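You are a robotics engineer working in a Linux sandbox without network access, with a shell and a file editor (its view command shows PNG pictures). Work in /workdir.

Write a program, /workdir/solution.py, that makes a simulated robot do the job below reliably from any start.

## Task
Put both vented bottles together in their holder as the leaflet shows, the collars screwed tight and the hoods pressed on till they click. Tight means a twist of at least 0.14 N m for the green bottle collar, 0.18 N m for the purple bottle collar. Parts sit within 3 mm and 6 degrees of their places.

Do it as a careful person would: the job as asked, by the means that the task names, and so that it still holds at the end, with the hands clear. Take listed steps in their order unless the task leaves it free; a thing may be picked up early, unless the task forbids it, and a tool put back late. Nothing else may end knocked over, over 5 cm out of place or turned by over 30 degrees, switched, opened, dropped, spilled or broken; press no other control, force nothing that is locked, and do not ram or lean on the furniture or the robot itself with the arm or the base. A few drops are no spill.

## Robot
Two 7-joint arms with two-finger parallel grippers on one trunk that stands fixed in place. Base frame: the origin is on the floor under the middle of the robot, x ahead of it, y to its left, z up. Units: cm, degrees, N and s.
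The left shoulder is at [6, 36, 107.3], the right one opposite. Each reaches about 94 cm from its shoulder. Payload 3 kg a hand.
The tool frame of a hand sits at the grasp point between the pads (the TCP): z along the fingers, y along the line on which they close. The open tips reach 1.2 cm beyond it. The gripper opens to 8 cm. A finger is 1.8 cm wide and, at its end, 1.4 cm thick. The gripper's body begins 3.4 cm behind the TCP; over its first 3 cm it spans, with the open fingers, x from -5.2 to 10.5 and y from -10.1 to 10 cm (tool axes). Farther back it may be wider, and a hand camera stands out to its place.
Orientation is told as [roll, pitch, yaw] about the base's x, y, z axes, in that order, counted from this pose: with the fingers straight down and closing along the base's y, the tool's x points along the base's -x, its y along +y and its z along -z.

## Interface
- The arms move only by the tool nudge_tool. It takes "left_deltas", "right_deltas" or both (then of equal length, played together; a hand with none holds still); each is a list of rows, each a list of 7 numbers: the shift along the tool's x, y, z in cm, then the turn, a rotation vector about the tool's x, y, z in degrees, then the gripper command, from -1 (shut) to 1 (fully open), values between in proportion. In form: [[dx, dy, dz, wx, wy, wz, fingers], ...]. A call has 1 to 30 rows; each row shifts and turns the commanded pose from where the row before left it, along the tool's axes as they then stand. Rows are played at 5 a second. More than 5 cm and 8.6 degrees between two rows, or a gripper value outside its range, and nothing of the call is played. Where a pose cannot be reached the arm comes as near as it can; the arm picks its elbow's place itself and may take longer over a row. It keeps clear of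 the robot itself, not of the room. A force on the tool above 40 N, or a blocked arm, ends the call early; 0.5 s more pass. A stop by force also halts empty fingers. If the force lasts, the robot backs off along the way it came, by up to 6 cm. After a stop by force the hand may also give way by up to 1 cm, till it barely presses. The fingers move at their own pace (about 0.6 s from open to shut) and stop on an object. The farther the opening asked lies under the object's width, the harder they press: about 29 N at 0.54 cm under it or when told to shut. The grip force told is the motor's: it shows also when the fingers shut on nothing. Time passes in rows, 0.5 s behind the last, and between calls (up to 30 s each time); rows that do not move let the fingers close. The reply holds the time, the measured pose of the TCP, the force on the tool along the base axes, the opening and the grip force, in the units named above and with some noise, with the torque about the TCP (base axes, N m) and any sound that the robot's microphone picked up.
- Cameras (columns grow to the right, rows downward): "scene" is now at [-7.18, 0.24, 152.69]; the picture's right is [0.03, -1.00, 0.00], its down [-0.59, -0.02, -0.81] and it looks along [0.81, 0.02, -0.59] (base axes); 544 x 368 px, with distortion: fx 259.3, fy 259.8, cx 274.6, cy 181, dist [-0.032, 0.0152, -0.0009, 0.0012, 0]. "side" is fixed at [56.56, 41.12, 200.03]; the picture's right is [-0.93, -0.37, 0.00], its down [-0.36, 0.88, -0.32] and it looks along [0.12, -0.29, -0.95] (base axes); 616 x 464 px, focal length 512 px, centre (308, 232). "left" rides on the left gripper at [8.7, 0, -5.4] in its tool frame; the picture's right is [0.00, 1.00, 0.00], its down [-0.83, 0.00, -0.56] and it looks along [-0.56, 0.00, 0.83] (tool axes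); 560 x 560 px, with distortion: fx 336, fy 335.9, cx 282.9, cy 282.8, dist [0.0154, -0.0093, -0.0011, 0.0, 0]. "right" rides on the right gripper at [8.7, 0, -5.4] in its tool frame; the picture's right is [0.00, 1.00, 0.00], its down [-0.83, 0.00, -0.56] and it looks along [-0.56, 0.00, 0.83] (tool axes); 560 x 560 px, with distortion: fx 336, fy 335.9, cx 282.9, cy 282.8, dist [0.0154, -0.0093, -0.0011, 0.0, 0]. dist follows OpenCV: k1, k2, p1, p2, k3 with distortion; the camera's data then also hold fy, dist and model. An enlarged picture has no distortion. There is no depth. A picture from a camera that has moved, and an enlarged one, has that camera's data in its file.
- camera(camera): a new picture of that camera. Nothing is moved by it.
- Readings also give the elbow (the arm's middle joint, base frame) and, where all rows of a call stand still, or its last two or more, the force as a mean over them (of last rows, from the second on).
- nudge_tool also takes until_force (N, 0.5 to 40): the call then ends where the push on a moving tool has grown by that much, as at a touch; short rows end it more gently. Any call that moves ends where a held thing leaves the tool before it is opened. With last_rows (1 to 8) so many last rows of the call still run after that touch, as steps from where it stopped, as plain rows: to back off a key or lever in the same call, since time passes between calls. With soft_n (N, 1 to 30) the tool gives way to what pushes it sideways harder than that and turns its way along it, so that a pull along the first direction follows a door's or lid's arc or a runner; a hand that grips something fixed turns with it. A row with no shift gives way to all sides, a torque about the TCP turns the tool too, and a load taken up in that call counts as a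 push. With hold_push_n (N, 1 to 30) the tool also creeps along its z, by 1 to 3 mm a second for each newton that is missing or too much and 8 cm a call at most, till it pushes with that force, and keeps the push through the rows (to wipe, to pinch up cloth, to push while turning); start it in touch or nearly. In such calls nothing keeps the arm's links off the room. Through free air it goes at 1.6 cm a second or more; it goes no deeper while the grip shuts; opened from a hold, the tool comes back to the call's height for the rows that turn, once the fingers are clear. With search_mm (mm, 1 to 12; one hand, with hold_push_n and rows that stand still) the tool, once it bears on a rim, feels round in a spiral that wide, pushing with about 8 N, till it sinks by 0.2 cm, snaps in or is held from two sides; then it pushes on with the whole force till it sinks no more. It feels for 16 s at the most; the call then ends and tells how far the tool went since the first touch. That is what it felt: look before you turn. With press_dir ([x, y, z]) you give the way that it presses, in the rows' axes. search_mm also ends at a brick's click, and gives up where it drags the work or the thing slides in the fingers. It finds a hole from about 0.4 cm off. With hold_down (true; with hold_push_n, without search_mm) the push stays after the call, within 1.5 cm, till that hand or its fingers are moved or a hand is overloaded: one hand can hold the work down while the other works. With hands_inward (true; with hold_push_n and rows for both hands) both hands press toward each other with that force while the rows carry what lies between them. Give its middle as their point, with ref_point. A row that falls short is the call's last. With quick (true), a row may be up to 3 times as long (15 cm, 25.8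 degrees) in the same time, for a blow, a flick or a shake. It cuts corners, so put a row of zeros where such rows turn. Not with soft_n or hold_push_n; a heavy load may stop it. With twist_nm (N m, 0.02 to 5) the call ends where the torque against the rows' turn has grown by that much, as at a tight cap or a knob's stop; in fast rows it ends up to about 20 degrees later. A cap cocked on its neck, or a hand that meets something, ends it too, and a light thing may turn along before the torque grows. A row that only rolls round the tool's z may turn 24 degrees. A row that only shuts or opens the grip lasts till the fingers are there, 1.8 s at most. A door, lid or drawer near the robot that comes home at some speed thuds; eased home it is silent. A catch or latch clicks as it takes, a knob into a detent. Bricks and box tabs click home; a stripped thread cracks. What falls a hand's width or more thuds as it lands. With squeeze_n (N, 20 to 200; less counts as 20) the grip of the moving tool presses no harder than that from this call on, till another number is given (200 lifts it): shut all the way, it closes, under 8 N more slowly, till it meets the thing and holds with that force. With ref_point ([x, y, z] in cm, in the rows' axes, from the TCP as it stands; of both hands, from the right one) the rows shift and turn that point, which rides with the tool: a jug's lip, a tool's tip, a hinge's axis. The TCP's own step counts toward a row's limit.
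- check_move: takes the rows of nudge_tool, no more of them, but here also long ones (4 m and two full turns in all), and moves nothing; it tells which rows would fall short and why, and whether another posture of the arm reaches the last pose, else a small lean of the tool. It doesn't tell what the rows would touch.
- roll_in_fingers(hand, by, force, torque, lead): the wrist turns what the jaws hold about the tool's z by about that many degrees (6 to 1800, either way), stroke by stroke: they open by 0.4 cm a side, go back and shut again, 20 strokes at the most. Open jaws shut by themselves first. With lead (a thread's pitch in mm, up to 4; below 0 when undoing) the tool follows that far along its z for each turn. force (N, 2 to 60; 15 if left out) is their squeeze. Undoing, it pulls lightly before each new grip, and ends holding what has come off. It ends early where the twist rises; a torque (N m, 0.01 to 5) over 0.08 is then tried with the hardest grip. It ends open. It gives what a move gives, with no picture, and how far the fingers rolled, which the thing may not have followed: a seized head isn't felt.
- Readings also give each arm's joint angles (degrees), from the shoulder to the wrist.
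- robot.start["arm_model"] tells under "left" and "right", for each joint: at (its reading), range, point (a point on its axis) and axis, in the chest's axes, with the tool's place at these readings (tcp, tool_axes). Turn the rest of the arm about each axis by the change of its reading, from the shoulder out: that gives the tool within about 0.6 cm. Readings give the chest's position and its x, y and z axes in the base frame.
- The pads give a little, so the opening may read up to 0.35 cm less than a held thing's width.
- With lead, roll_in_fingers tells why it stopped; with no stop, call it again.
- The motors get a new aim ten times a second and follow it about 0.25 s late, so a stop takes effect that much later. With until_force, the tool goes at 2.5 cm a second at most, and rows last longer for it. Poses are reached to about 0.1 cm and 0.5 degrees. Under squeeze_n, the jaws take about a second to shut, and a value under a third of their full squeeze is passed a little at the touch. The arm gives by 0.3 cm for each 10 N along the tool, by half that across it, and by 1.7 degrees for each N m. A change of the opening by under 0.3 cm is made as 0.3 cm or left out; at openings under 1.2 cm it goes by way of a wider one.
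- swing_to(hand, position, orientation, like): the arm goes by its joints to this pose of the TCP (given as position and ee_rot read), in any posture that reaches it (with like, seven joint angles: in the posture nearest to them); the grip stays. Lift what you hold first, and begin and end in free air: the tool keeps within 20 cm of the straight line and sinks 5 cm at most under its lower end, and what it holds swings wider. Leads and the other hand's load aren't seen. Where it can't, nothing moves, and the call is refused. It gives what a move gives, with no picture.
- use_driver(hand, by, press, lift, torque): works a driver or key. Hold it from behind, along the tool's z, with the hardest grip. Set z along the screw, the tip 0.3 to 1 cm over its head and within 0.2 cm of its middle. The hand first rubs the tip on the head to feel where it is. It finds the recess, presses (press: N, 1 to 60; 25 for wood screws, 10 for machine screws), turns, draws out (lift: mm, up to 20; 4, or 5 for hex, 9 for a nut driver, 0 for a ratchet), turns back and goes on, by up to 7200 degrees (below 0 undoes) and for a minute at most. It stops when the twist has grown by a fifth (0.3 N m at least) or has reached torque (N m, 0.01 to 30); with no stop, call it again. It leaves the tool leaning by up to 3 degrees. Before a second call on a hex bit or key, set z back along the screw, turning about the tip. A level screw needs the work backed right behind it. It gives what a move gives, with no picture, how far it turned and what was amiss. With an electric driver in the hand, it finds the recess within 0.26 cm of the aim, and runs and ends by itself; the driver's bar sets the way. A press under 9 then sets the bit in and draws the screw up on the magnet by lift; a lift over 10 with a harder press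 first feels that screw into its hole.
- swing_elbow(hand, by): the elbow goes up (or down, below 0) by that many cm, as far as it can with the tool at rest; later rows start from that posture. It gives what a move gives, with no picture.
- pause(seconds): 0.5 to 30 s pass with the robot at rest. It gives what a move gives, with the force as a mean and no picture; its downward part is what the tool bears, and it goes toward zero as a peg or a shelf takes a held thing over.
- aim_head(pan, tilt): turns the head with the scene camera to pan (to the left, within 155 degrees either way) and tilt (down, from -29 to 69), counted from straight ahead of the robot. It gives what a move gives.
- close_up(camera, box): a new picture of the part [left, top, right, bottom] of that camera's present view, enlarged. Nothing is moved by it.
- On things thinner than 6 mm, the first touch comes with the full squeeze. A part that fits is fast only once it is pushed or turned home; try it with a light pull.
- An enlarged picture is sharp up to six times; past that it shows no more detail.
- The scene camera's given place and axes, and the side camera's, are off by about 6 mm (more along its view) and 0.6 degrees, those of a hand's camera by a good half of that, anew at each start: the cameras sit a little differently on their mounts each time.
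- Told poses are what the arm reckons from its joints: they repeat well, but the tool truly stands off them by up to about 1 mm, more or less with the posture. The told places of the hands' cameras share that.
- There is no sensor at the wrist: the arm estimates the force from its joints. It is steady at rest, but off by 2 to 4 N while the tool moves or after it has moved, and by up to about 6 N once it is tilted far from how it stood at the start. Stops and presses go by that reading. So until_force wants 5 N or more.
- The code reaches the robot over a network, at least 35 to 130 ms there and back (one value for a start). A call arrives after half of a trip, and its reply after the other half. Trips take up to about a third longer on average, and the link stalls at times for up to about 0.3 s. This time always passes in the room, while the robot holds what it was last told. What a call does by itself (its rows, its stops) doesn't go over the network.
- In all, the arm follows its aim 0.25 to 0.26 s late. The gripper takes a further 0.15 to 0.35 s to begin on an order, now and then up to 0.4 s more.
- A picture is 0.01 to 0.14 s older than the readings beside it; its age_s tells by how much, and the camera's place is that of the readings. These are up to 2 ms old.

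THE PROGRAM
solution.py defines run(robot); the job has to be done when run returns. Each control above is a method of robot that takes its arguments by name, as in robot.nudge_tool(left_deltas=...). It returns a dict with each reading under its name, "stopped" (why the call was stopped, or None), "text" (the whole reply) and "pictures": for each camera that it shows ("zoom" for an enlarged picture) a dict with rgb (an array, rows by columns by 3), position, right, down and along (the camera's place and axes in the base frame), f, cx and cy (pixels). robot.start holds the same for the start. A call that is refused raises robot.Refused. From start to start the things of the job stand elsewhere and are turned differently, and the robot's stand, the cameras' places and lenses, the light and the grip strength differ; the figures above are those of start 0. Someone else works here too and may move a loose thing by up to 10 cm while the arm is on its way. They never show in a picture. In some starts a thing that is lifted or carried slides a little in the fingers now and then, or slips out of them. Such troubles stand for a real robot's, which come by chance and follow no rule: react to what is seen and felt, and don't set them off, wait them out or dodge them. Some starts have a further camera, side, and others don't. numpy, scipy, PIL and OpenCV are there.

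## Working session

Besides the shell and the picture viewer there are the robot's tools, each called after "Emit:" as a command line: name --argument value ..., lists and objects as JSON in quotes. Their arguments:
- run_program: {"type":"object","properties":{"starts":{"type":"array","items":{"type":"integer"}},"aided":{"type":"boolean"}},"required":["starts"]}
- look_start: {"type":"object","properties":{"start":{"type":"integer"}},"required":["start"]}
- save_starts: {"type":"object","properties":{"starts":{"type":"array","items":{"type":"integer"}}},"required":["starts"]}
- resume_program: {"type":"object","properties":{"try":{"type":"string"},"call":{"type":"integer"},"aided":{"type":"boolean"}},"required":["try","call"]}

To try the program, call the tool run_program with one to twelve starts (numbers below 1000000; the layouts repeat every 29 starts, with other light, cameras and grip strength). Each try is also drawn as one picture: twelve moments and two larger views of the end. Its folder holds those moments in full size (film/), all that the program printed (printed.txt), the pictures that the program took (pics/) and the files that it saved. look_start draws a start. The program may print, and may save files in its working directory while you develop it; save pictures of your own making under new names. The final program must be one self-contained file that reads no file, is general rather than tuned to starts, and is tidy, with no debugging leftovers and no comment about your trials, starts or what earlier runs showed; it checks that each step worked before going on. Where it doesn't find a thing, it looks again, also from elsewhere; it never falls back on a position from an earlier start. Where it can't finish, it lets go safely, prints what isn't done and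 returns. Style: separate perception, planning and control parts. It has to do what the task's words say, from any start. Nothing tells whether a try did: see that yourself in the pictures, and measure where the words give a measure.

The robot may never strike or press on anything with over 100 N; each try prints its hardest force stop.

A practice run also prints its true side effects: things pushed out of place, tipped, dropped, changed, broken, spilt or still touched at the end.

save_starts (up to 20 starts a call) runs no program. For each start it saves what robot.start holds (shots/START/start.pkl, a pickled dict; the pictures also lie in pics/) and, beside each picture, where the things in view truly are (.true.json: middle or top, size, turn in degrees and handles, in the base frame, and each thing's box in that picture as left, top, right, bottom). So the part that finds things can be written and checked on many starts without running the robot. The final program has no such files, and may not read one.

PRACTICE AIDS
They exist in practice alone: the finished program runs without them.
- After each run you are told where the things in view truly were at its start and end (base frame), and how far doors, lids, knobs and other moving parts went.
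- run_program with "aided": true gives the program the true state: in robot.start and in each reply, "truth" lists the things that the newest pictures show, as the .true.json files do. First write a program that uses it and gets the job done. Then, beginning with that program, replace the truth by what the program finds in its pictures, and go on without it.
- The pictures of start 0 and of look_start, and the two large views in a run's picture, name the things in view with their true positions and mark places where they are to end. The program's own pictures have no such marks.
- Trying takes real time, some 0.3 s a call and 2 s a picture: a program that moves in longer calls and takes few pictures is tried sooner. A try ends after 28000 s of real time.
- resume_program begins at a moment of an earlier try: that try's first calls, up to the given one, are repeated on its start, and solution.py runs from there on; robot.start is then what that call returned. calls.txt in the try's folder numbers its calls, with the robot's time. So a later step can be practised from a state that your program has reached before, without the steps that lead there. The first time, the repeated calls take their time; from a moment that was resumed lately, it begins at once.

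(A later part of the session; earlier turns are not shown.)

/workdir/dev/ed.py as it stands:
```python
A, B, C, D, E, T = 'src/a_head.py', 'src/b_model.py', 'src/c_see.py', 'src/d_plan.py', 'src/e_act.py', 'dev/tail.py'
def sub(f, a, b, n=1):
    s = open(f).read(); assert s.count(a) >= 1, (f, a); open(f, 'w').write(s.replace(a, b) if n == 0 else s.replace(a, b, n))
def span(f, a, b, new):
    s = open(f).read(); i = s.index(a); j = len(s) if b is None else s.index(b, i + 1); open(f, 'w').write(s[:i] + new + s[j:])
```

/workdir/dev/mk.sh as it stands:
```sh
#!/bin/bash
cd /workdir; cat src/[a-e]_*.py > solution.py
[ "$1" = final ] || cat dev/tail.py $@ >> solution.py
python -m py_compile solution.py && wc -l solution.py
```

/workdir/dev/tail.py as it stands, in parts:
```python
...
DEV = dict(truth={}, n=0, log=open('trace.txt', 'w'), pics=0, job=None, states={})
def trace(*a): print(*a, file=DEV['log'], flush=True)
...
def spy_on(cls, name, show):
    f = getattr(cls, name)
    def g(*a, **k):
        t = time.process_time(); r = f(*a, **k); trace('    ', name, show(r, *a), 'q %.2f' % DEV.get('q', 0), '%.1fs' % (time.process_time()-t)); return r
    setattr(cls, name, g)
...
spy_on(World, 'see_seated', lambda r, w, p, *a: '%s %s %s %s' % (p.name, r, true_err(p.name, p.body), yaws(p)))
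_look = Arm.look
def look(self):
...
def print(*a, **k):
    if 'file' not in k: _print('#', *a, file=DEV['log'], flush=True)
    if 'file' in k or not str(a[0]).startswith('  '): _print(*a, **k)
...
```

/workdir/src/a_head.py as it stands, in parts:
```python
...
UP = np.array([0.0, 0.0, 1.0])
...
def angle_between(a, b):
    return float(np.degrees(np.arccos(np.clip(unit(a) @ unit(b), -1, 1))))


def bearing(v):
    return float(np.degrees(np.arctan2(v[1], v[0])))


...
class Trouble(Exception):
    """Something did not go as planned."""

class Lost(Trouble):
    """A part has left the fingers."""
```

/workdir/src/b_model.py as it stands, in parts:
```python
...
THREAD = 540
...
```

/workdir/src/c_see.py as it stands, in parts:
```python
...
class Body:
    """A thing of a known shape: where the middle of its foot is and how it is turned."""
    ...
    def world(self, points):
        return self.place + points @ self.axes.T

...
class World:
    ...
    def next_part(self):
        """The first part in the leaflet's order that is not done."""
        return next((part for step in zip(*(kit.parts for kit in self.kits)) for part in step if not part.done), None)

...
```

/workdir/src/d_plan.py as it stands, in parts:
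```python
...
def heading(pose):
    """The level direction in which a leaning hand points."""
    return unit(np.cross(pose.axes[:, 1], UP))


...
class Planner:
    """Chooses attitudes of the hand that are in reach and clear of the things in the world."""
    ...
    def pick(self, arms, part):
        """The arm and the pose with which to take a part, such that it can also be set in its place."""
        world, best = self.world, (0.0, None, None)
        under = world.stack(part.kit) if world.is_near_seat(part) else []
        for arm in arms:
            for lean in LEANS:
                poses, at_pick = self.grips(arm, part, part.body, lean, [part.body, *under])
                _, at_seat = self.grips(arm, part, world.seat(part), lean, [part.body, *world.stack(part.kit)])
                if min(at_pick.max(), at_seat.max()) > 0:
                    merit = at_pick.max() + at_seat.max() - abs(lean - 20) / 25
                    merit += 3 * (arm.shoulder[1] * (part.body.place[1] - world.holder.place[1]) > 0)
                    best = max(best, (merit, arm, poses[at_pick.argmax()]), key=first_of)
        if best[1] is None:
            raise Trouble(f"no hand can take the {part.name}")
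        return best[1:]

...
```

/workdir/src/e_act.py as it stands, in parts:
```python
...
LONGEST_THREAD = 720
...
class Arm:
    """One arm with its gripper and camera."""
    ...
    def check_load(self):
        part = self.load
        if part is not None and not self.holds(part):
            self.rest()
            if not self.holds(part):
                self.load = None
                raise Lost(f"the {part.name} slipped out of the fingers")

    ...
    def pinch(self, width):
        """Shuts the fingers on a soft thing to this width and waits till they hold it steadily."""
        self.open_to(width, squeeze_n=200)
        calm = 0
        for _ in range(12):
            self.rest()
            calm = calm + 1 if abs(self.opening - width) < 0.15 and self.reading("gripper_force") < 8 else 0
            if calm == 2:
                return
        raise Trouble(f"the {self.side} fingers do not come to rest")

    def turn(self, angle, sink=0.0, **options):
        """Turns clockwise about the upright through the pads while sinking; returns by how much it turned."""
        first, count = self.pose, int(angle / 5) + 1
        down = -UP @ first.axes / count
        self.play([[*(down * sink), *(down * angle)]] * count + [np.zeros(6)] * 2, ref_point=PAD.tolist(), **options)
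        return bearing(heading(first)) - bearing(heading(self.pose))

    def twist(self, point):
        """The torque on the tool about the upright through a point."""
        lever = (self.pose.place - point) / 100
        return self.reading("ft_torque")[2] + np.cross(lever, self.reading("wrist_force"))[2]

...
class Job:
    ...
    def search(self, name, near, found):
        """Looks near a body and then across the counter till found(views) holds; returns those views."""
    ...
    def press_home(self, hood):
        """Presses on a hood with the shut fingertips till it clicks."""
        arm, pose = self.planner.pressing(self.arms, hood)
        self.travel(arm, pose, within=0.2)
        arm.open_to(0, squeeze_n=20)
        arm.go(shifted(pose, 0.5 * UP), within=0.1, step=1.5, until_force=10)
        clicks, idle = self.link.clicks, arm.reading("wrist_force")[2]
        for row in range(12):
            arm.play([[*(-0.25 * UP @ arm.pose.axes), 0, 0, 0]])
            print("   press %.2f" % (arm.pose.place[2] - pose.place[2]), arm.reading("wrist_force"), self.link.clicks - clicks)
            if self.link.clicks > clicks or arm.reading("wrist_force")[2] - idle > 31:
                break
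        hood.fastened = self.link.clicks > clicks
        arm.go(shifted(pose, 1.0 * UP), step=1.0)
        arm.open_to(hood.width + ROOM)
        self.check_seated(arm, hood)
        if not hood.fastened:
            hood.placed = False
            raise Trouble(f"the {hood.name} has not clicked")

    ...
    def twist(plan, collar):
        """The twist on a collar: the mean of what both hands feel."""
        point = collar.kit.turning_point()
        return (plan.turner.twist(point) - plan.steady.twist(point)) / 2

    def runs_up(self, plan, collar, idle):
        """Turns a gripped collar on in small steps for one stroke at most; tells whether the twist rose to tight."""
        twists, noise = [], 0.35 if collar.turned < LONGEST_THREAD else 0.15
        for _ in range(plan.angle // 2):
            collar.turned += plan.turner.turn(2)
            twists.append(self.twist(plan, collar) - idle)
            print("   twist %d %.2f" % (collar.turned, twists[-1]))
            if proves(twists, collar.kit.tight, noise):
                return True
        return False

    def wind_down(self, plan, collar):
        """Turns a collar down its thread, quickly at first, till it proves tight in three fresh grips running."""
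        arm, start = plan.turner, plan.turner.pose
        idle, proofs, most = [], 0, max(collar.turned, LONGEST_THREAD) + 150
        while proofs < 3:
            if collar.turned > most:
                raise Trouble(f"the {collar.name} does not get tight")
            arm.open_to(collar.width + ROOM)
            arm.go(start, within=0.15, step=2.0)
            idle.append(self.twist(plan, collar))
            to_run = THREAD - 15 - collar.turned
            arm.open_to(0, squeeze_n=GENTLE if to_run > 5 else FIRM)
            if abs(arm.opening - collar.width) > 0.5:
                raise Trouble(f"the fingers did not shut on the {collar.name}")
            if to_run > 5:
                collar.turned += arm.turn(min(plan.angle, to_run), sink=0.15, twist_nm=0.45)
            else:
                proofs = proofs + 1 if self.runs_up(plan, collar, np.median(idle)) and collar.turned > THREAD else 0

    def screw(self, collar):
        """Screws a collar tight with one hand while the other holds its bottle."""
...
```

View /workdir/runs/049_start39/film.png

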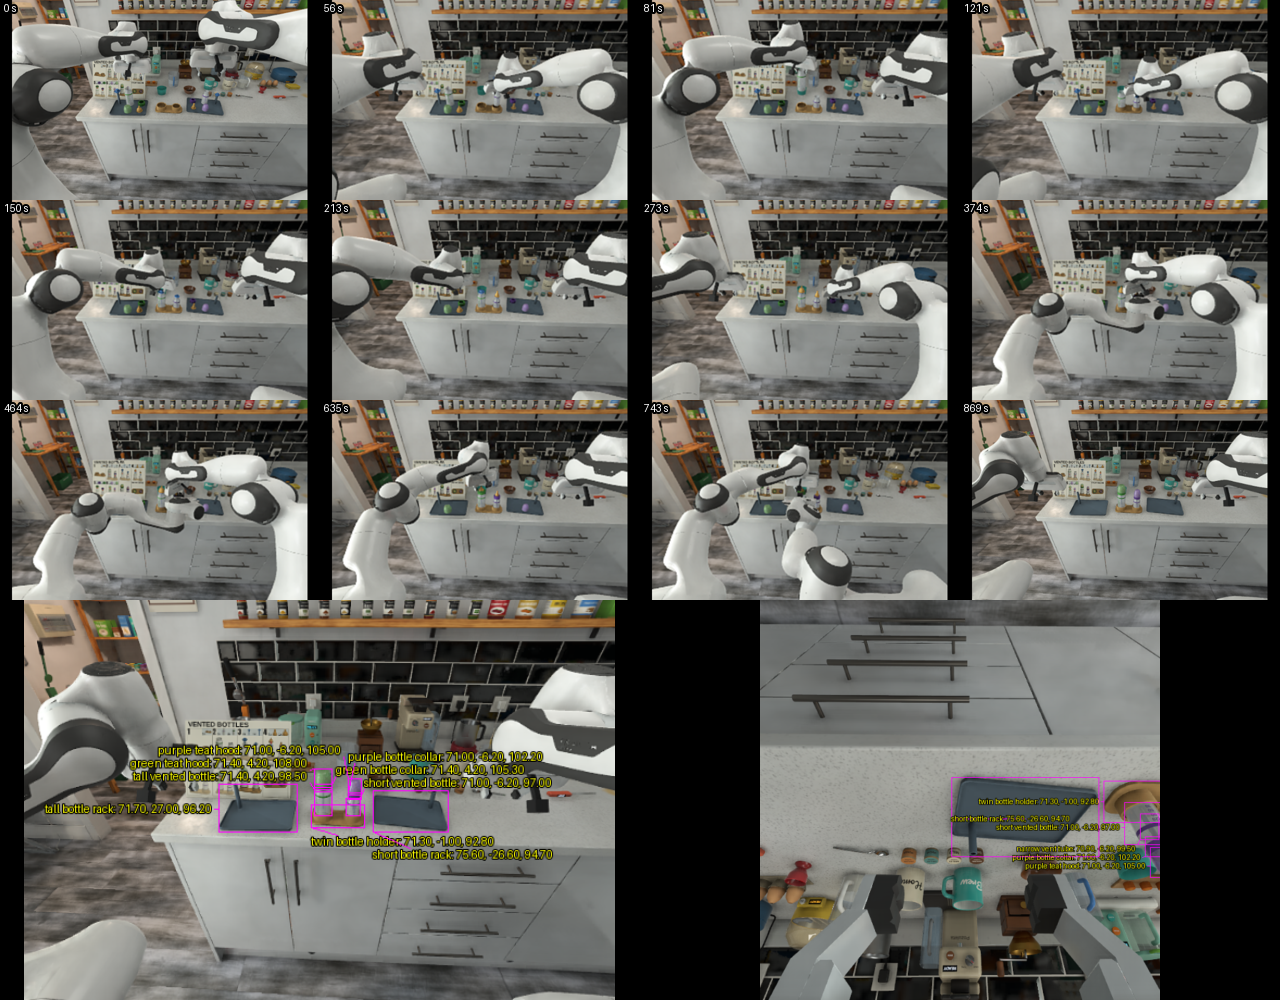

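```bash
cd /workdir && python - <<'EOF'
import glob,re
for d in sorted(glob.glob('runs/04[69]_*')):
    L=open(d+'/trace.txt').read().split('\n')
    for i,l in enumerate(L):
        if "'squeeze_n': 200" in l:
            o=[]
            for m in L[i:i+16]:
                g=re.search(r' w ([\d.]+) ([\d.-]+)',m)
                if g: o.append(g[1]+'/'+g[2])
                elif 'see_held' in m: o.append(m.split('True')[-1][:44]); break
            print(d[5:], ' '.join(o))
EOF
```

```text
046_start29 2.1/2.3 2.1/1.5 2.1/1.9 2.1/2.5 2.1/2.2  err [-0.08  0.    0.01] tilt 0.9/0 q 0.81 0
046_start29 2.98/2.7 2.96/2.1 2.96/2.1 2.96/2.0 2.96/2.2  err [-0.09  0.   -0.06] tilt 1.1/0 q 0.82 0
046_start30 2.14/2.0 2.11/1.7 2.11/2.1 2.11/1.8 2.11/2.0  err [-0.14 -0.09  0.12] tilt 0.6/1 q 0.73 0
046_start30 2.98/2.4 2.98/1.9 2.98/2.5 2.98/2.9 2.98/2.2 2.98/2.4  err [0.01 0.04 0.09] tilt 0.5/0 q 0.81 0.0s
046_start31 2.04/0.8 2.07/1.7 2.07/1.7 2.07/1.8 2.07/2.4 2.07/2.1  err [ 0.03  0.02 -0.02] tilt 0.8/0 q 0.84 0
046_start31 2.89/2.8 2.89/2.5 2.89/2.7 2.89/2.7 2.89/2.7  err [-0.08 -0.08 -0.04] tilt 0.7/0 q 0.75 0
046_start32 2.09/2.0 2.09/1.6 2.09/1.9 2.09/1.4 2.09/2.3  err [ 0.07  0.03 -0.04] tilt 0.8/1 q 0.71 0
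046_start32 2.96/1.8 2.96/2.2 2.96/2.2 2.96/2.3 2.96/1.9  err [ 0.02 -0.01  0.05] tilt 1.3/1 q 0.84 0
046_start33 2.13/2.1 2.11/1.7 2.11/2.0 2.11/2.0 2.11/1.8  err [ 0.04 -0.06 -0.01] tilt 0.5/0 q 0.83 0
046_start33 2.98/2.5 2.98/1.7 2.98/2.6 2.98/2.4 2.98/2.4  err [-0.05  0.02 -0.09] tilt 1.8/1 q 0.83 0
046_start33 2.11/2.9 2.09/2.0 2.09/2.0 2.07/2.5 2.07/1.9  err [-0.12 -0.07 -0.04] tilt 0.5/1 q 0.90 0
046_start35 2.09/2.3 2.09/2.2 2.09/2.2 2.09/2.0 2.09/2.4  err [ 0.02 -0.06  0.13] tilt 1.1/1 q 0.77 0
046_start35 2.99/2.8 2.97/2.0 2.97/2.0 2.97/2.6 2.97/2.2  err [-0.   -0.03  0.15] tilt 0.3/1 q 0.81 0
046_start36 1.56/21.4 2.07/2.3 2.07/2.2 2.07/2.9 2.07/2.3  err [-0.02 -0.07 -0.17] tilt 1.0/0 q 0.76 0
046_start36 2.89/9.4 2.38/17.2 2.99/0.0 2.99/2.4 2.96/2.5 2.96/1.6  err [ 0.04 -0.02  0.01] tilt 1.0/0 q 0.80 0
046_start37 2.13/3.0 2.11/2.0 2.11/2.1 2.11/2.1 2.11/2.6  err [ 0.02  0.   -0.06] tilt 0.8/1 q 0.73 0
046_start37 3.04/1.9 2.47/15.7 3.01/2.1 3.0/2.3 3.0/2.3 3.0/2.1  err [-0.05  0.01  0.1 ] tilt 1.4/1 q 0.76 0
046_start38 2.02/2.7 2.02/3.3 2.02/3.1 2.02/2.7 2.02/3.0  err [-0.03 -0.03 -0.  ] tilt 0.5/0 q 0.77 0
046_start38 2.92/3.5 2.92/2.8 2.88/2.2 2.88/2.5 2.88/2.0  err [-0.03  0.13  0.13] tilt 1.1/0 q 0.81 0
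046_start39 2.1/3.6 2.04/3.3 2.04/2.9 2.04/3.2 2.04/3.5  err [-0.04  0.01  0.05] tilt 0.3/0 q 0.83 0
046_start39 2.52/15.0 2.7/19.5 2.64/18.2 2.97/2.4 3.0/2.1 3.0/1.8 3.0/2.3  err [-0.09 -0.03  0.09] tilt 1.0/0 q 0.78 0
046_start40 2.05/3.8 2.05/3.7 2.05/3.6 2.05/3.2 2.05/4.0  err [ 0.02 -0.05  0.  ] tilt 0.7/0 q 0.80 0
046_start40 3.0/2.7 3.0/2.7 3.0/2.4 2.97/2.2 3.0/2.8  err [-0.01 -0.    0.01] tilt 0.8/0 q 0.85 0
046_start41 1.7/16.8 1.82/20.0 2.11/1.3 2.11/1.7 2.11/1.6 2.11/1.8  err [-0.09  0.04  0.02] tilt 1.6/1 q 0.75 0
046_start41 3.02/3.2 2.99/2.4 2.99/2.2 2.99/2.4 2.99/2.0  err [0.   0.03 0.03] tilt 0.5/1 q 0.79 0.0s
049_start29 2.1/1.7 2.1/2.1 2.08/2.3 2.08/2.1 2.08/1.5  err [-0.13  0.02  0.04] tilt 1.9/1 q 0.82 0
049_start29 2.98/2.2 2.96/2.0 2.96/1.3 2.96/2.2 2.96/2.1  err [-0.1  -0.03  0.  ] tilt 1.1/0 q 0.84 0
049_start32 2.09/2.3 2.09/1.5 2.09/1.4 2.09/1.4 2.09/2.2 2.09/1.5  err [ 0.08 -0.12 -0.06] tilt 0.7/1 q 0.72 0
049_start32 2.96/2.9 2.96/2.1 2.96/1.7 2.96/2.7 2.96/2.4  err [-0.03 -0.02  0.1 ] tilt 1.4/1 q 0.85 0
049_start36 2.11/2.1 2.11/2.1 2.11/2.5 2.11/1.9 2.11/2.1  err [ 0.11 -0.05 -0.07] tilt 0.8/0 q 0.76 0
049_start36 2.89/3.3 2.89/3.2 2.89/3.4 2.89/3.3 2.89/3.3  err [ 0.05 -0.01  0.02] tilt 0.7/0 q 0.83 0
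049_start38 1.58/18.9 2.09/2.2 2.09/1.8 2.09/1.8 2.09/2.1  err [-0.01 -0.01 -0.03] tilt 0.7/0 q 0.77 0
049_start38 2.41/14.9 2.99/2.4 2.99/2.4 2.99/2.1 2.99/2.0  err [-0.04  0.16  0.14] tilt 1.5/1 q 0.77 0
049_start39 2.07/9.8 1.68/16.7 1.77/19.5 2.13/2.3 2.13/2.0 2.13/1.5 2.13/2.0  err [0.04 0.02 0.06] tilt 0.3/0 q 0.79 0.0s
049_start39 2.91/8.0 2.49/13.9 2.97/2.8 2.52/14.0 2.97/2.5 3.03/2.5 3.0/0.0 3.0/0.1 3.0/0.0 3.0/0.0 3.0/0.1
049_start39 2.49/14.9 2.46/13.1 2.61/16.9 3.0/2.0 3.0/2.3 3.0/2.0 3.0/1.9  err [-0.09 -0.05  0.08] tilt 0.8/1 q 0.71 0
049_start42 1.58/22.9 2.11/2.8 2.08/2.2 2.08/2.5 2.08/2.8  err [-0.11  0.07 -0.01] tilt 1.2/0 q 0.77 0
049_start42 2.41/18.5 2.97/2.9 2.97/2.6 2.97/2.7 2.97/2.4  err [-0.05  0.05  0.03] tilt 0.8/0 q 0.82 0
```

```bash
cd /workdir && grep -l -i "slipped" runs/*/printed.txt; ls runs | sed 's/_.*//' | uniq -c | awk '$1>1' | tr '\n' ';'; echo; for f in $(grep -l "slipped" runs/*/trace.txt); do echo "=== $f"; grep -n -B9 "slipped" $f | cut -c1-200 | head -24; done
```

```text
runs/021_start4/printed.txt
runs/042_start10/printed.txt
runs/042_start7/printed.txt
runs/049_start39/printed.txt
      6 017;      2 019;      3 021;      3 022;     12 042;     10 045;     12 046;      6 049;
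=== runs/021_start4/trace.txt
215-119 r 8 {'until_force': 10} [70.16, -16.09, 98.48] [  0. -20. -35.] F [-1.4, -0.3, 0.3] Tz 0.01 w 3.36 0.1 
216-120 camera {'camera': 'right'}
217-     see_again purple teat True err [-0.07 -0.11  0.22] tilt 0.6/0 q 0.25 0.0s
218-121 r 4 {'until_force': 10} [70.18, -16.26, 93.53] [  0. -20. -35.] F [-0.4, -0.4, 0.9] Tz -0.13 w 3.36 0.1 
219-122 camera {'camera': 'right'}
220-     see_again purple teat True err [-0.02 -0.08  0.16] tilt 0.3/0 q 0.25 0.1s
221-123 r 1 {'squeeze_n': 200} [70.2, -16.24, 93.57] [  0. -20. -35.] F [-0.2, -0.2, 1.0] Tz -0.13 w 1.8 12.2 
222-124 r 2  [70.2, -16.34, 95.27] [  0. -20. -35.] F [0.3, -0.4, 0.8] Tz 0.03 w 1.5 37.5 STOP stopped in row 2 (right hand): the held thing left the tool; the commanded pose is now the
223-125 r 2  [70.19, -16.31, 95.27] [  0. -20. -35.] F [0.2, -0.2, 0.6] Tz 0.05 w 1.5 36.9 
224:# Trouble: the purple teat slipped out of the fingers
=== runs/042_start10/trace.txt
195-     see_again purple teat True err [0.11 0.01 0.19] tilt 0.4/0 q 0.85 0.0s
196-108 r 4 {'until_force': 10} [73.13, -18.71, 93.48] [ -0. -20.  30.] F [-1.3, -0.1, 0.3] Tz -0.01 w 3.44 0.0 
197-109 camera {'camera': 'right'}
198-     see_again purple teat True err [0.14 0.02 0.13] tilt 0.3/0 q 0.85 0.0s
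199-110 r 1 {'squeeze_n': 200} [73.13, -18.71, 93.46] [ -0. -20.  30.] F [-1.8, -0.1, 0.2] Tz -0.06 w 1.92 27.0 
200-111 r 2  [73.13, -18.71, 93.46] [ -0. -20.  30.] F [-1.7, -0.1, 0.3] Tz -0.03 w 1.64 19.7 STOP stopped in row 1 (right hand): the held thing left the tool; the commanded pose is now the
201-112 r 2  [73.12, -18.73, 95.46] [ -0. -20.  30.] F [-0.2, -0.4, -0.7] Tz -0.08 w 1.98 4.1 
202-113 r 8  [73.12, -18.67, 99.51] [  0. -20.  30.] F [0.1, -1.5, -0.3] Tz 0.15 w 2.01 0.1 STOP stopped in row 2 (right hand): the held thing left the tool; the commanded pose is now the
203-114 r 2  [73.13, -18.67, 99.51] [  0. -20.  30.] F [-0.2, -1.9, -0.3] Tz 0.16 w 2.01 0.0 
204:# Trouble: the purple teat slipped out of the fingers
--
215-     see_again purple teat True err [ 0.09 -0.02  0.17] tilt 0.4/0 q 0.85 0.0s
216-123 r 4 {'until_force': 10} [73.06, -18.88, 93.44] [  0. -20.  30.] F [-0.9, -1.3, 1.3] Tz 0.09 w 3.41 0.1 
217-124 camera {'camera': 'right'}
218-     see_again purple teat True err [ 0.12 -0.02  0.17] tilt 0.2/0 q 0.87 0.0s
219-125 r 1 {'squeeze_n': 200} [73.07, -18.89, 93.45] [  0. -20.  30.] F [-0.4, -1.2, 0.4] Tz 0.21 w 1.89 27.2 
220-126 r 2  [73.07, -18.91, 93.45] [  0. -20.  30.] F [0.2, -1.4, 0.5] Tz 0.19 w 1.64 20.0 STOP stopped in row 1 (right hand): the held thing left the tool; the commanded pose is now the
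221-127 r 2  [73.03, -18.95, 95.45] [  0. -20.  30.] F [0.0, 0.4, -0.6] Tz -0.15 w 1.98 3.7 
222-128 r 8  [70.95, -6.2, 110.78] [  0. -20.  25.] F [-0.8, -0.3, 0.7] Tz 0.07 w 1.95 0.0 
223-129 r 2  [70.97, -6.24, 110.76] [  0. -20.  25.] F [-0.9, -1.5, 0.5] Tz 0.13 w 1.95 0.1 
224:# Trouble: the purple teat slipped out of the fingers
--
234-137 camera {'camera': 'right'}
235-     see_again purple teat True err [ 0.05 -0.04  0.21] tilt 0.5/0 q 0.87 0.0s
=== runs/042_start7/trace.txt
227-129 camera {'camera': 'left'}
228-     see_again green teat True err [0.   0.02 0.11] tilt 0.2/0 q 0.85 0.0s
229-130 l 4 {'until_force': 10} [67.21, 22.75, 93.35] [  0. -20.  10.] F [1.3, -2.4, -0.7] Tz 0.04 w 4.39 0.1 
230-131 camera {'camera': 'left'}
231-     see_again green teat True err [0.03 0.03 0.1 ] tilt 0.2/0 q 0.80 0.1s
232-132 l 1 {'squeeze_n': 200} [67.21, 22.75, 93.38] [  0. -20.  10.] F [1.2, -2.4, -0.7] Tz 0.05 w 2.44 16.6 STOP stopped in row 1 (left hand): the held thing left the tool; the commanded pose is now
233-133 l 2  [67.21, 22.75, 93.39] [  0. -20.  10.] F [1.2, -2.4, -0.6] Tz 0.05 w 2.92 3.5 
234-134 l 2  [67.22, 22.71, 95.33] [  0. -20.  10.] F [0.0, -2.5, -0.4] Tz 0.09 w 2.97 0.7 
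235-135 l 2  [67.22, 22.72, 95.34] [  0. -20.  10.] F [-0.1, -2.5, -0.4] Tz 0.08 w 2.98 0.0 
236:# Trouble: the green teat slipped out of the fingers
=== runs/049_start39/trace.txt
229-     see_again green teat True err [-0.02 -0.11  0.06] tilt 0.2/0 q 0.89 0.1s
230-130 l 1 {'squeeze_n': 200} [68.29, 19.36, 93.39] [  0. -20.  10.] F [0.8, 0.6, 0.0] Tz 0.1 w 2.91 8.0 j -25 27 42 116 -50 33 61 
231-131 l 2  [68.29, 19.37, 93.39] [  0. -20.  10.] F [0.1, 0.5, 0.7] Tz 0.1 w 2.49 13.9 j -25 27 43 116 -50 33 61 STOP stopped in row 1 (left hand): the held thing left the tool; the commanded pose i
232-132 l 2  [68.29, 19.36, 93.38] [  0. -20.  10.] F [0.5, 0.2, 0.2] Tz 0.11 w 2.97 2.8 j -25 27 43 116 -50 33 61 
233-133 l 2  [68.29, 19.36, 93.38] [  0. -20.  10.] F [0.2, 0.3, 0.1] Tz 0.11 w 2.52 14.0 j -25 27 43 116 -50 33 61 STOP stopped in row 1 (left hand): the held thing left the tool; the commanded pose 
234-134 l 2  [68.29, 19.36, 93.39] [  0. -20.  10.] F [0.4, 0.4, 0.2] Tz 0.11 w 2.97 2.5 j -25 27 43 116 -50 33 61 
235-135 l 2  [68.29, 19.36, 93.38] [  0. -20.  10.] F [0.5, 0.2, 0.0] Tz 0.11 w 3.03 2.5 j -25 27 43 116 -50 33 61 
236-136 l 2  [68.29, 19.35, 95.37] [  0. -20.  10.] F [0.5, -0.2, -0.4] Tz 0.02 w 3.0 0.0 j -27 25 44 116 -47 34 58 
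237-137 l 2  [68.29, 19.35, 95.37] [  0. -20.  10.] F [0.4, -0.2, -0.3] Tz 0.01 w 3.0 0.1 j -27 25 44 116 -47 34 58 
238:# Trouble: the green teat slipped out of the fingers
```

```bash
cd /workdir && python - <<'EOF'
exec(open('dev/ed.py').read())
import re
# count only proofs that follow one another without the collar running on in between
span(E, "    def runs_up(self", "    def wind_down", '''    def run_up(self, plan, collar, idle):
        """Turns a gripped collar on in small steps; returns after how many degrees the twist rose to tight, if it did."""
        twists, noise = [], 0.35 if collar.turned < LONGEST_THREAD else 0.15
        for angle in range(2, plan.angle + 1, 2):
            collar.turned += plan.turner.turn(2)
            twists.append(self.twist(plan, collar) - idle)
            if proves(twists, collar.kit.tight, noise) and collar.turned > THREAD:
                return angle
            if twists[-1] > 0.6:
                break
        return None

''')
sub(E, '''            else:
                proofs = proofs + 1 if self.runs_up(plan, collar, np.median(idle)) and collar.turned > THREAD else 0
''', '''            elif (angle := self.run_up(plan, collar, np.median(idle))) is None:
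                proofs = 0
            else:
                proofs = proofs + 1 if angle < 15 else 1
''')
for f in (C, E):
    s = open(f).read(); s = re.sub(r'\n +print\("(   \w+|plan").*', '', s); open(f, 'w').write(s)
sub(E, "raise Lost(", "raise Trouble(")
span(A, "class Lost(", None, "")
sub(E, "for row in range(12):", "for _ in range(12):")
sub(T, "_look = Arm.look", '''spy_on(Job, 'lower', lambda r, *a: 'short %.2f' % r)
def seated(r, w, p):
    seat = w.seat(p); return '%s %s %s tilt %.1f' % (p.name, r, (p.body.middle - seat.middle) @ seat.axes, angle_between(p.body.axis, seat.axis))
spy_on(World, 'sits', seated)
_screwing, _proves = Planner.screwing, proves
def screwing(*a):
    plan = _screwing(*a); print('plan', plan.steady.side, '%.0f' % bearing(heading(plan.held)), 'turn %.0f lean %.0f' % (bearing(heading(Body(None, UP, plan.axes))), angle_between(plan.axes[:, 2], -UP)), plan.angle, plan.lift); return plan
Planner.screwing = screwing
def proves(twists, *a):
    print('   twist %d %.2f' % (DEV['job'].world.next_part().turned, twists[-1])); return _proves(twists, *a)
_look = Arm.look''')
EOF
grep -n "print(" src/*.py; cat dev/t16.py; cat dev/t20.py
```

```text
src/e_act.py:528:                print("Trouble:", trouble)
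src/e_act.py:548:    print("Not done: " + ", ".join(undone) if undone else "Both bottles are together.")
exec(open('/workdir/dev/t14.py').read().split("if __name__")[0])
for a, sg in zip(arms, (1, -1)): a.sign = sg
for s in range(15):
    w, h = world(s); P = Planner(w); out = '%d %s %g' % (s, h['centre'][:2], h['yaw']); t = time.time()
    for k in w.kits:
        if k.colour == 'green': k.collar.body = w.seat(k.collar); k.collar.placed = True
        try: p = P.screwing(arms, k.collar, [])
        except Trouble: out += ' FAIL'; continue
        first = tool_at(k.turning_point() + p.lift*UP, p.axes)
        room = [hand_distances(first.swung(yawed(-a), k.turning_point()).world(hand_points(k.collar.width+ROOM)), p.held, 2*k.bottle.shape.radius).min() for a in (0, p.angle/2, p.angle)]
        r2 = min(distances(p.held.world(hand_points(2*k.bottle.shape.radius+2.2)), b).min() for b in w.bodies(*w.stack(k))+[shifted(b, p.lift*UP) for b in w.stack(k)])
        out += ' | lift %.1f hold %s %s r%.1f turn %s %d room %s' % (p.lift, p.steady.side, yl(p.held), r2, yl(first), p.angle, np.round(room, 1))
    print(out, '%.1fs' % (time.time()-t), flush=True)
exec(open('/workdir/dev/t14.py').read().split("if __name__")[0])
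for a, sg in zip(arms, (1, -1)): a.sign = sg
for s in [int(x) for x in sys.argv[1:]]:
    w, h = world(s); P = Planner(w); kit = w.kits[0]; collar = kit.collar; bottle = kit.bottle.body
    hand = hand_points(collar.width + ROOM); obst = w.bodies(*w.stack(kit)); res = {}
    hp = hand_points(2*(bottle.shape.radius+ROOM))
    holds = []
    for lean, z in ((74, 9.2), (69, 8.4), (65, 7.6), (60, 6.7), (55, 5.8)):
        for yaw in range(-30, 121, 5):
            pose = beside(bottle, 91 + z, attitude(yaw, lean))
            pts = np.array([backed(pose, b).world(hp) for b in (0, 3, 7, 11)])
            room = min([pts[..., 2].min() - 91] + [distances(pts, b).min() for b in w.bodies()])
            if room > 0.3: holds.append((yaw, lean, pose, room))
    for steady, turner in (arms, arms[::-1]):
        d = bearing(bottle.place - turner.shoulder)
        for roll in (0, 180):
            for tl in (0, 3, 6, 9, 12, 16, 20, 25):
                ys = np.arange(-100, 111, 5)
                poses = [tool_at(kit.turning_point(), attitude(y + roll, -tl if roll else tl)) for y in ys]
                pts = np.array([p.world(hand) for p in poses])
                r0 = np.min([distances(pts, b) for b in obst], (0, 2))
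                reach = np.array([spare_reach(turner.shoulder, p) for p in poses])
                j7 = turner.sign * (ys - turner.sign*roll - d)
                ok = (r0 > 0.3) & (reach > 0.5) & (j7 < 112) & (j7 > -205)
                if not ok.any(): continue
                for yaw, lean, pose, r1 in holds:
                    if steady.sign * (yaw - bearing(bottle.place - steady.shoulder)) > 57 or spare_reach(steady.shoulder, pose) < 1: continue
                    room = np.zeros(len(ys)); room[ok] = hand_distances(pts[ok], pose, 4.6).min(1)
                    for n in (3, 5):
                        m = np.min([room[i:len(ys)-n+i] for i in range(n+1)], 0); i = m.argmax()
                        key = (steady.side, roll, n*5)
                        if m[i] > res.get(key, (0.2,))[0]: res[key] = (m[i], '%d/%d r%.1f t%d/%d' % (yaw, lean, r1, ys[i+n], tl))
    print(s, np.round(bottle.place[:2], 1), h['yaw'], ' | '.join('%s roll%d %d°: %.1f %s' % (*k, *v) for k, v in res.items()), flush=True)
```

```bash
cd /workdir && cat dev/t14.py | head -30; python dev/t16.py; python dev/t20.py 0 1 2 3 4 5 6 7 9 12 | cut -c1-330
```

```text
exec(open('/workdir/dev/lib.py').read())
import time, json
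class Ar:
    def __init__(s, sg): s.shoulder = np.array([6, 36*sg, 107.3]); s.side = 'LR'[sg < 0]
arms = [Ar(1), Ar(-1)]
def yl(p): return '%.0f/%.0f' % (np.degrees(np.arctan2(*heading(p)[1::-1])), 180 - angle_between(p.axis, UP))
def world(s):
    T = {}
    for f in glob.glob(f'/workdir/shots/{s}/pics/*.true.json'):
        j = json.load(open(f)); j = j if isinstance(j, list) else j['things']
        for t in j: T[t['name']] = t
    w = World(); h = T['twin bottle holder']; w.holder = true_body(HOLDER, h)
    for k, side in zip(w.kits, ('right', 'left')):
        k.rack = true_body(k.rack_shape, T[NAMES[side]['rack']])
        for p in k.parts:
            if p.kind == 'hood' or p.name == 'green collar': p.body = true_body(p.shape, T[NAMES[side][p.kind]])
            else: p.body = w.seat(p); p.placed = True
    return w, h
if __name__ == '__main__':
  for s in range(15):
    w, h = world(s); P = Planner(w); kit = w.kits[0]; collar = kit.collar; bottle = kit.bottle.body
    out = '%d %s %g' % (s, h['centre'][:2], h['yaw'])
    hand = hand_points(collar.width + ROOM)
    TG = {(a.side, lean): P.turning_grips(a, collar, lean) for a in arms for lean in range(0, 31, 5)}
    TP = {k: np.array([p.world(hand) for p in v[0]]) for k, v in TG.items()}
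    for z, lean in ((8.0, 66), (8.4, 69)):
        opts = []
        for steady, turner in (arms, arms[::-1]):
            for yaw in range(-45, 91, 5):
                pose = backed(Body(None, [*bottle.middle[:2], 91 + z], attitude(yaw, lean)), 0.9)
0 [75.0, 1.8] -65 | lift 2.2 hold L 25/74 r1.0 turn 60/5 15 room [1.  1.3 1.5] | lift 0.0 hold R 25/74 r1.0 turn 60/0 75 room [1.4 3.  1.1] 3.1s
1 [76.9, 2.7] -85 | lift 2.2 hold L 20/74 r1.1 turn 50/5 25 room [1.2 1.5 1.5] | lift 0.0 hold R 5/74 r1.0 turn 35/10 65 room [1.5 1.3 1.2] 2.9s
2 [73.3, 3.1] -98 | lift 0.0 hold L 25/69 r1.1 turn 50/0 25 room [0.7 0.6 0.6] | lift 0.0 hold R -10/74 r1.0 turn 25/0 75 room [1.4 3.  1.1] 2.3s
3 [78.8, 1.5] -74 | lift 2.2 hold L 20/74 r1.1 turn 45/10 15 room [0.7 0.6 0.5] | lift 0.0 hold R -15/74 r1.0 turn 15/10 65 room [1.5 1.3 1.2] 2.7s
4 [78.1, 4.7] -87 | lift 2.2 hold L 25/74 r1.1 turn 60/10 35 room [0.9 0.6 0.6] | lift 0.0 hold R 0/74 r1.0 turn 30/10 65 room [1.5 1.3 1.2] 2.8s
5 [74.4, 2.9] -92 | lift 0.0 hold L 25/69 r1.1 turn 50/0 20 room [0.7 0.6 0.6] | lift 0.0 hold R -5/74 r1.0 turn 30/0 75 room [1.4 3.  1.1] 2.2s
6 [78.6, 2.3] -91 | lift 2.2 hold L 25/74 r1.1 turn 60/10 40 room [0.9 0.6 0.5] | lift 0.0 hold R -15/74 r1.0 turn 10/10 60 room [1.4 1.3 1.2] 2.8s
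7 [76.6, 4.2] -103 | lift 2.2 hold L 20/74 r1.1 turn 50/5 40 room [1.2 1.5 1.5] | lift 0.0 hold R -15/74 r1.0 turn 15/10 65 room [1.5 1.3 1.2] 3.2s
8 [70.1, 4.4] -84 | lift 0.0 hold R 40/69 r1.1 turn 65/0 25 room [0.7 0.6 0.6] | lift 0.0 hold R 5/74 r1.0 turn 40/0 75 room [1.4 3.  1.1] 2.5s
9 [78.6, 2.8] -99 | lift 2.2 hold L 15/74 r1.1 turn 45/5 30 room [1.2 1.5 1.5] | lift 0.0 hold R -15/74 r1.0 turn 10/10 60 room [1.4 1.3 1.2] 2.8s
10 [71.3, -1.0] -92 | lift 0.0 hold L 20/69 r1.1 turn 45/0 15 room [0.7 0.6 0.6] | lift 0.0 hold R -5/74 r1.0 turn 30/0 75 room [1.4 3.  1.1] 2.4s
11 [72.0, 3.4] -95 | lift 0.0 hold R 45/69 r1.0 turn 70/0 45 room [0.7 0.6 0.6] | lift 0.0 hold R -5/74 r1.0 turn 30/0 75 room [1.4 3.  1.1] 2.4s
12 [76.1, 2.2] -87 | lift 2.2 hold L 25/74 r1.1 turn 55/5 30 room [1.2 1.5 1.5] | lift 0.0 hold R -10/74 r1.0 turn 25/5 70 room [1.3 2.3 1.3] 3.1s
13 [70.3, 5.2] -86 | lift 0.0 hold R 55/69 r1.1 turn 80/0 45 room [0.7 0.6 0.6] | lift 0.0 hold R 5/74 r1.0 turn 40/0 75 room [1.4 3.  1.1] 2.4s
14 [69.2, 4.4] -101 | lift 0.0 hold R 40/69 r1.1 turn 65/0 45 room [0.7 0.6 0.6] | lift 0.0 hold R -10/74 r1.0 turn 25/0 75 room [1.4 3.  1.1] 2.6s
0 [77.2 -2.9] -65.0 
1 [77.4 -2.5] -85.0 L roll0 15°: 0.2 15/74 r0.7 t45/3 | L roll0 25°: 0.2 25/74 r0.7 t55/3 | L roll180 15°: 1.1 25/60 r0.5 t40/6 | L roll180 25°: 0.7 25/65 r0.7 t50/6
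2 [72.6 -2. ] -98.0 L roll0 15°: 0.8 20/74 r0.7 t30/0 | L roll0 25°: 0.6 20/69 r0.8 t40/0 | L roll180 15°: 1.4 20/65 r0.7 t30/0 | L roll180 25°: 1.2 25/65 r0.7 t40/0 | R roll0 15°: 1.4 105/60 r0.3 t-60/25 | R roll0 25°: 1.0 105/60 r0.3 t-50/20 | R roll180 15°: 1.4 50/65 r0.7 t60/0 | R roll180 25°: 1.2 30/65 r0.7 t40/0
3 [80.2 -3.5] -74.0 
4 [78.4 -0.5] -87.0 L roll180 15°: 1.0 25/60 r0.5 t40/9 | L roll180 25°: 0.6 25/60 r0.5 t50/9 | R roll0 15°: 0.3 90/60 r0.3 t-50/20 | R roll180 15°: 0.4 10/60 r0.5 t35/16
5 [74.2 -2.3] -92.0 L roll0 15°: 0.6 20/69 r0.8 t40/0 | L roll0 25°: 0.6 25/69 r0.8 t50/0 | L roll180 15°: 1.3 25/60 r0.5 t35/3 | L roll180 25°: 1.0 25/65 r0.7 t45/3 | R roll0 15°: 1.2 105/60 r0.3 t-55/20 | R roll0 25°: 0.7 105/60 r0.3 t-45/20 | R roll180 15°: 1.3 30/60 r0.5 t35/3 | R roll180 25°: 1.1 35/60 r0.5 t45/3
6 [78.5 -2.9] -91.0 L roll180 15°: 1.2 25/60 r0.5 t35/6 | L roll180 25°: 0.9 25/60 r0.5 t45/6 | R roll0 15°: 0.3 95/69 r0.4 t-50/25
7 [75.4 -0.8] -103.0 L roll0 15°: 0.8 20/74 r0.7 t30/0 | L roll0 25°: 0.6 10/69 r0.8 t35/0 | L roll180 15°: 1.4 20/65 r0.7 t30/0 | L roll180 25°: 1.2 20/65 r0.7 t35/0 | R roll0 15°: 1.6 105/60 r0.3 t-65/25 | R roll0 25°: 1.2 105/60 r0.3 t-55/20 | R roll180 15°: 1.3 30/60 r0.5 t35/3 | R roll180 25°: 1.1 30/60 r0.5 t40/3
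9 [77.8 -2.3] -99.0 L roll0 15°: 0.2 5/74 r0.7 t35/3 | L roll0 25°: 0.2 10/74 r0.7 t40/3 | L roll180 15°: 1.3 25/60 r0.5 t30/3 | L roll180 25°: 1.1 25/60 r0.5 t40/3 | R roll0 15°: 1.0 95/60 r0.3 t-60/25 | R roll0 25°: 0.5 95/60 r0.3 t-50/16 | R roll180 15°: 0.4 35/60 r0.5 t25/16
12 [76.4 -3. ] -87.0 L roll0 15°: 0.6 20/69 r0.8 t45/0 | L roll0 25°: 0.5 25/65 r0.7 t55/0 | L roll180 15°: 1.1 25/60 r0.5 t40/3 | L roll180 25°: 0.8 25/69 r0.8 t50/3 | R roll0 15°: 0.3 90/60 r0.3 t-50/20 | R roll180 15°: 0.4 10/60 r0.5 t35/16
```

```bash
cd /workdir && dev/mk.sh && cp -r src dev/src_050
```

```text
1895 solution.py
```

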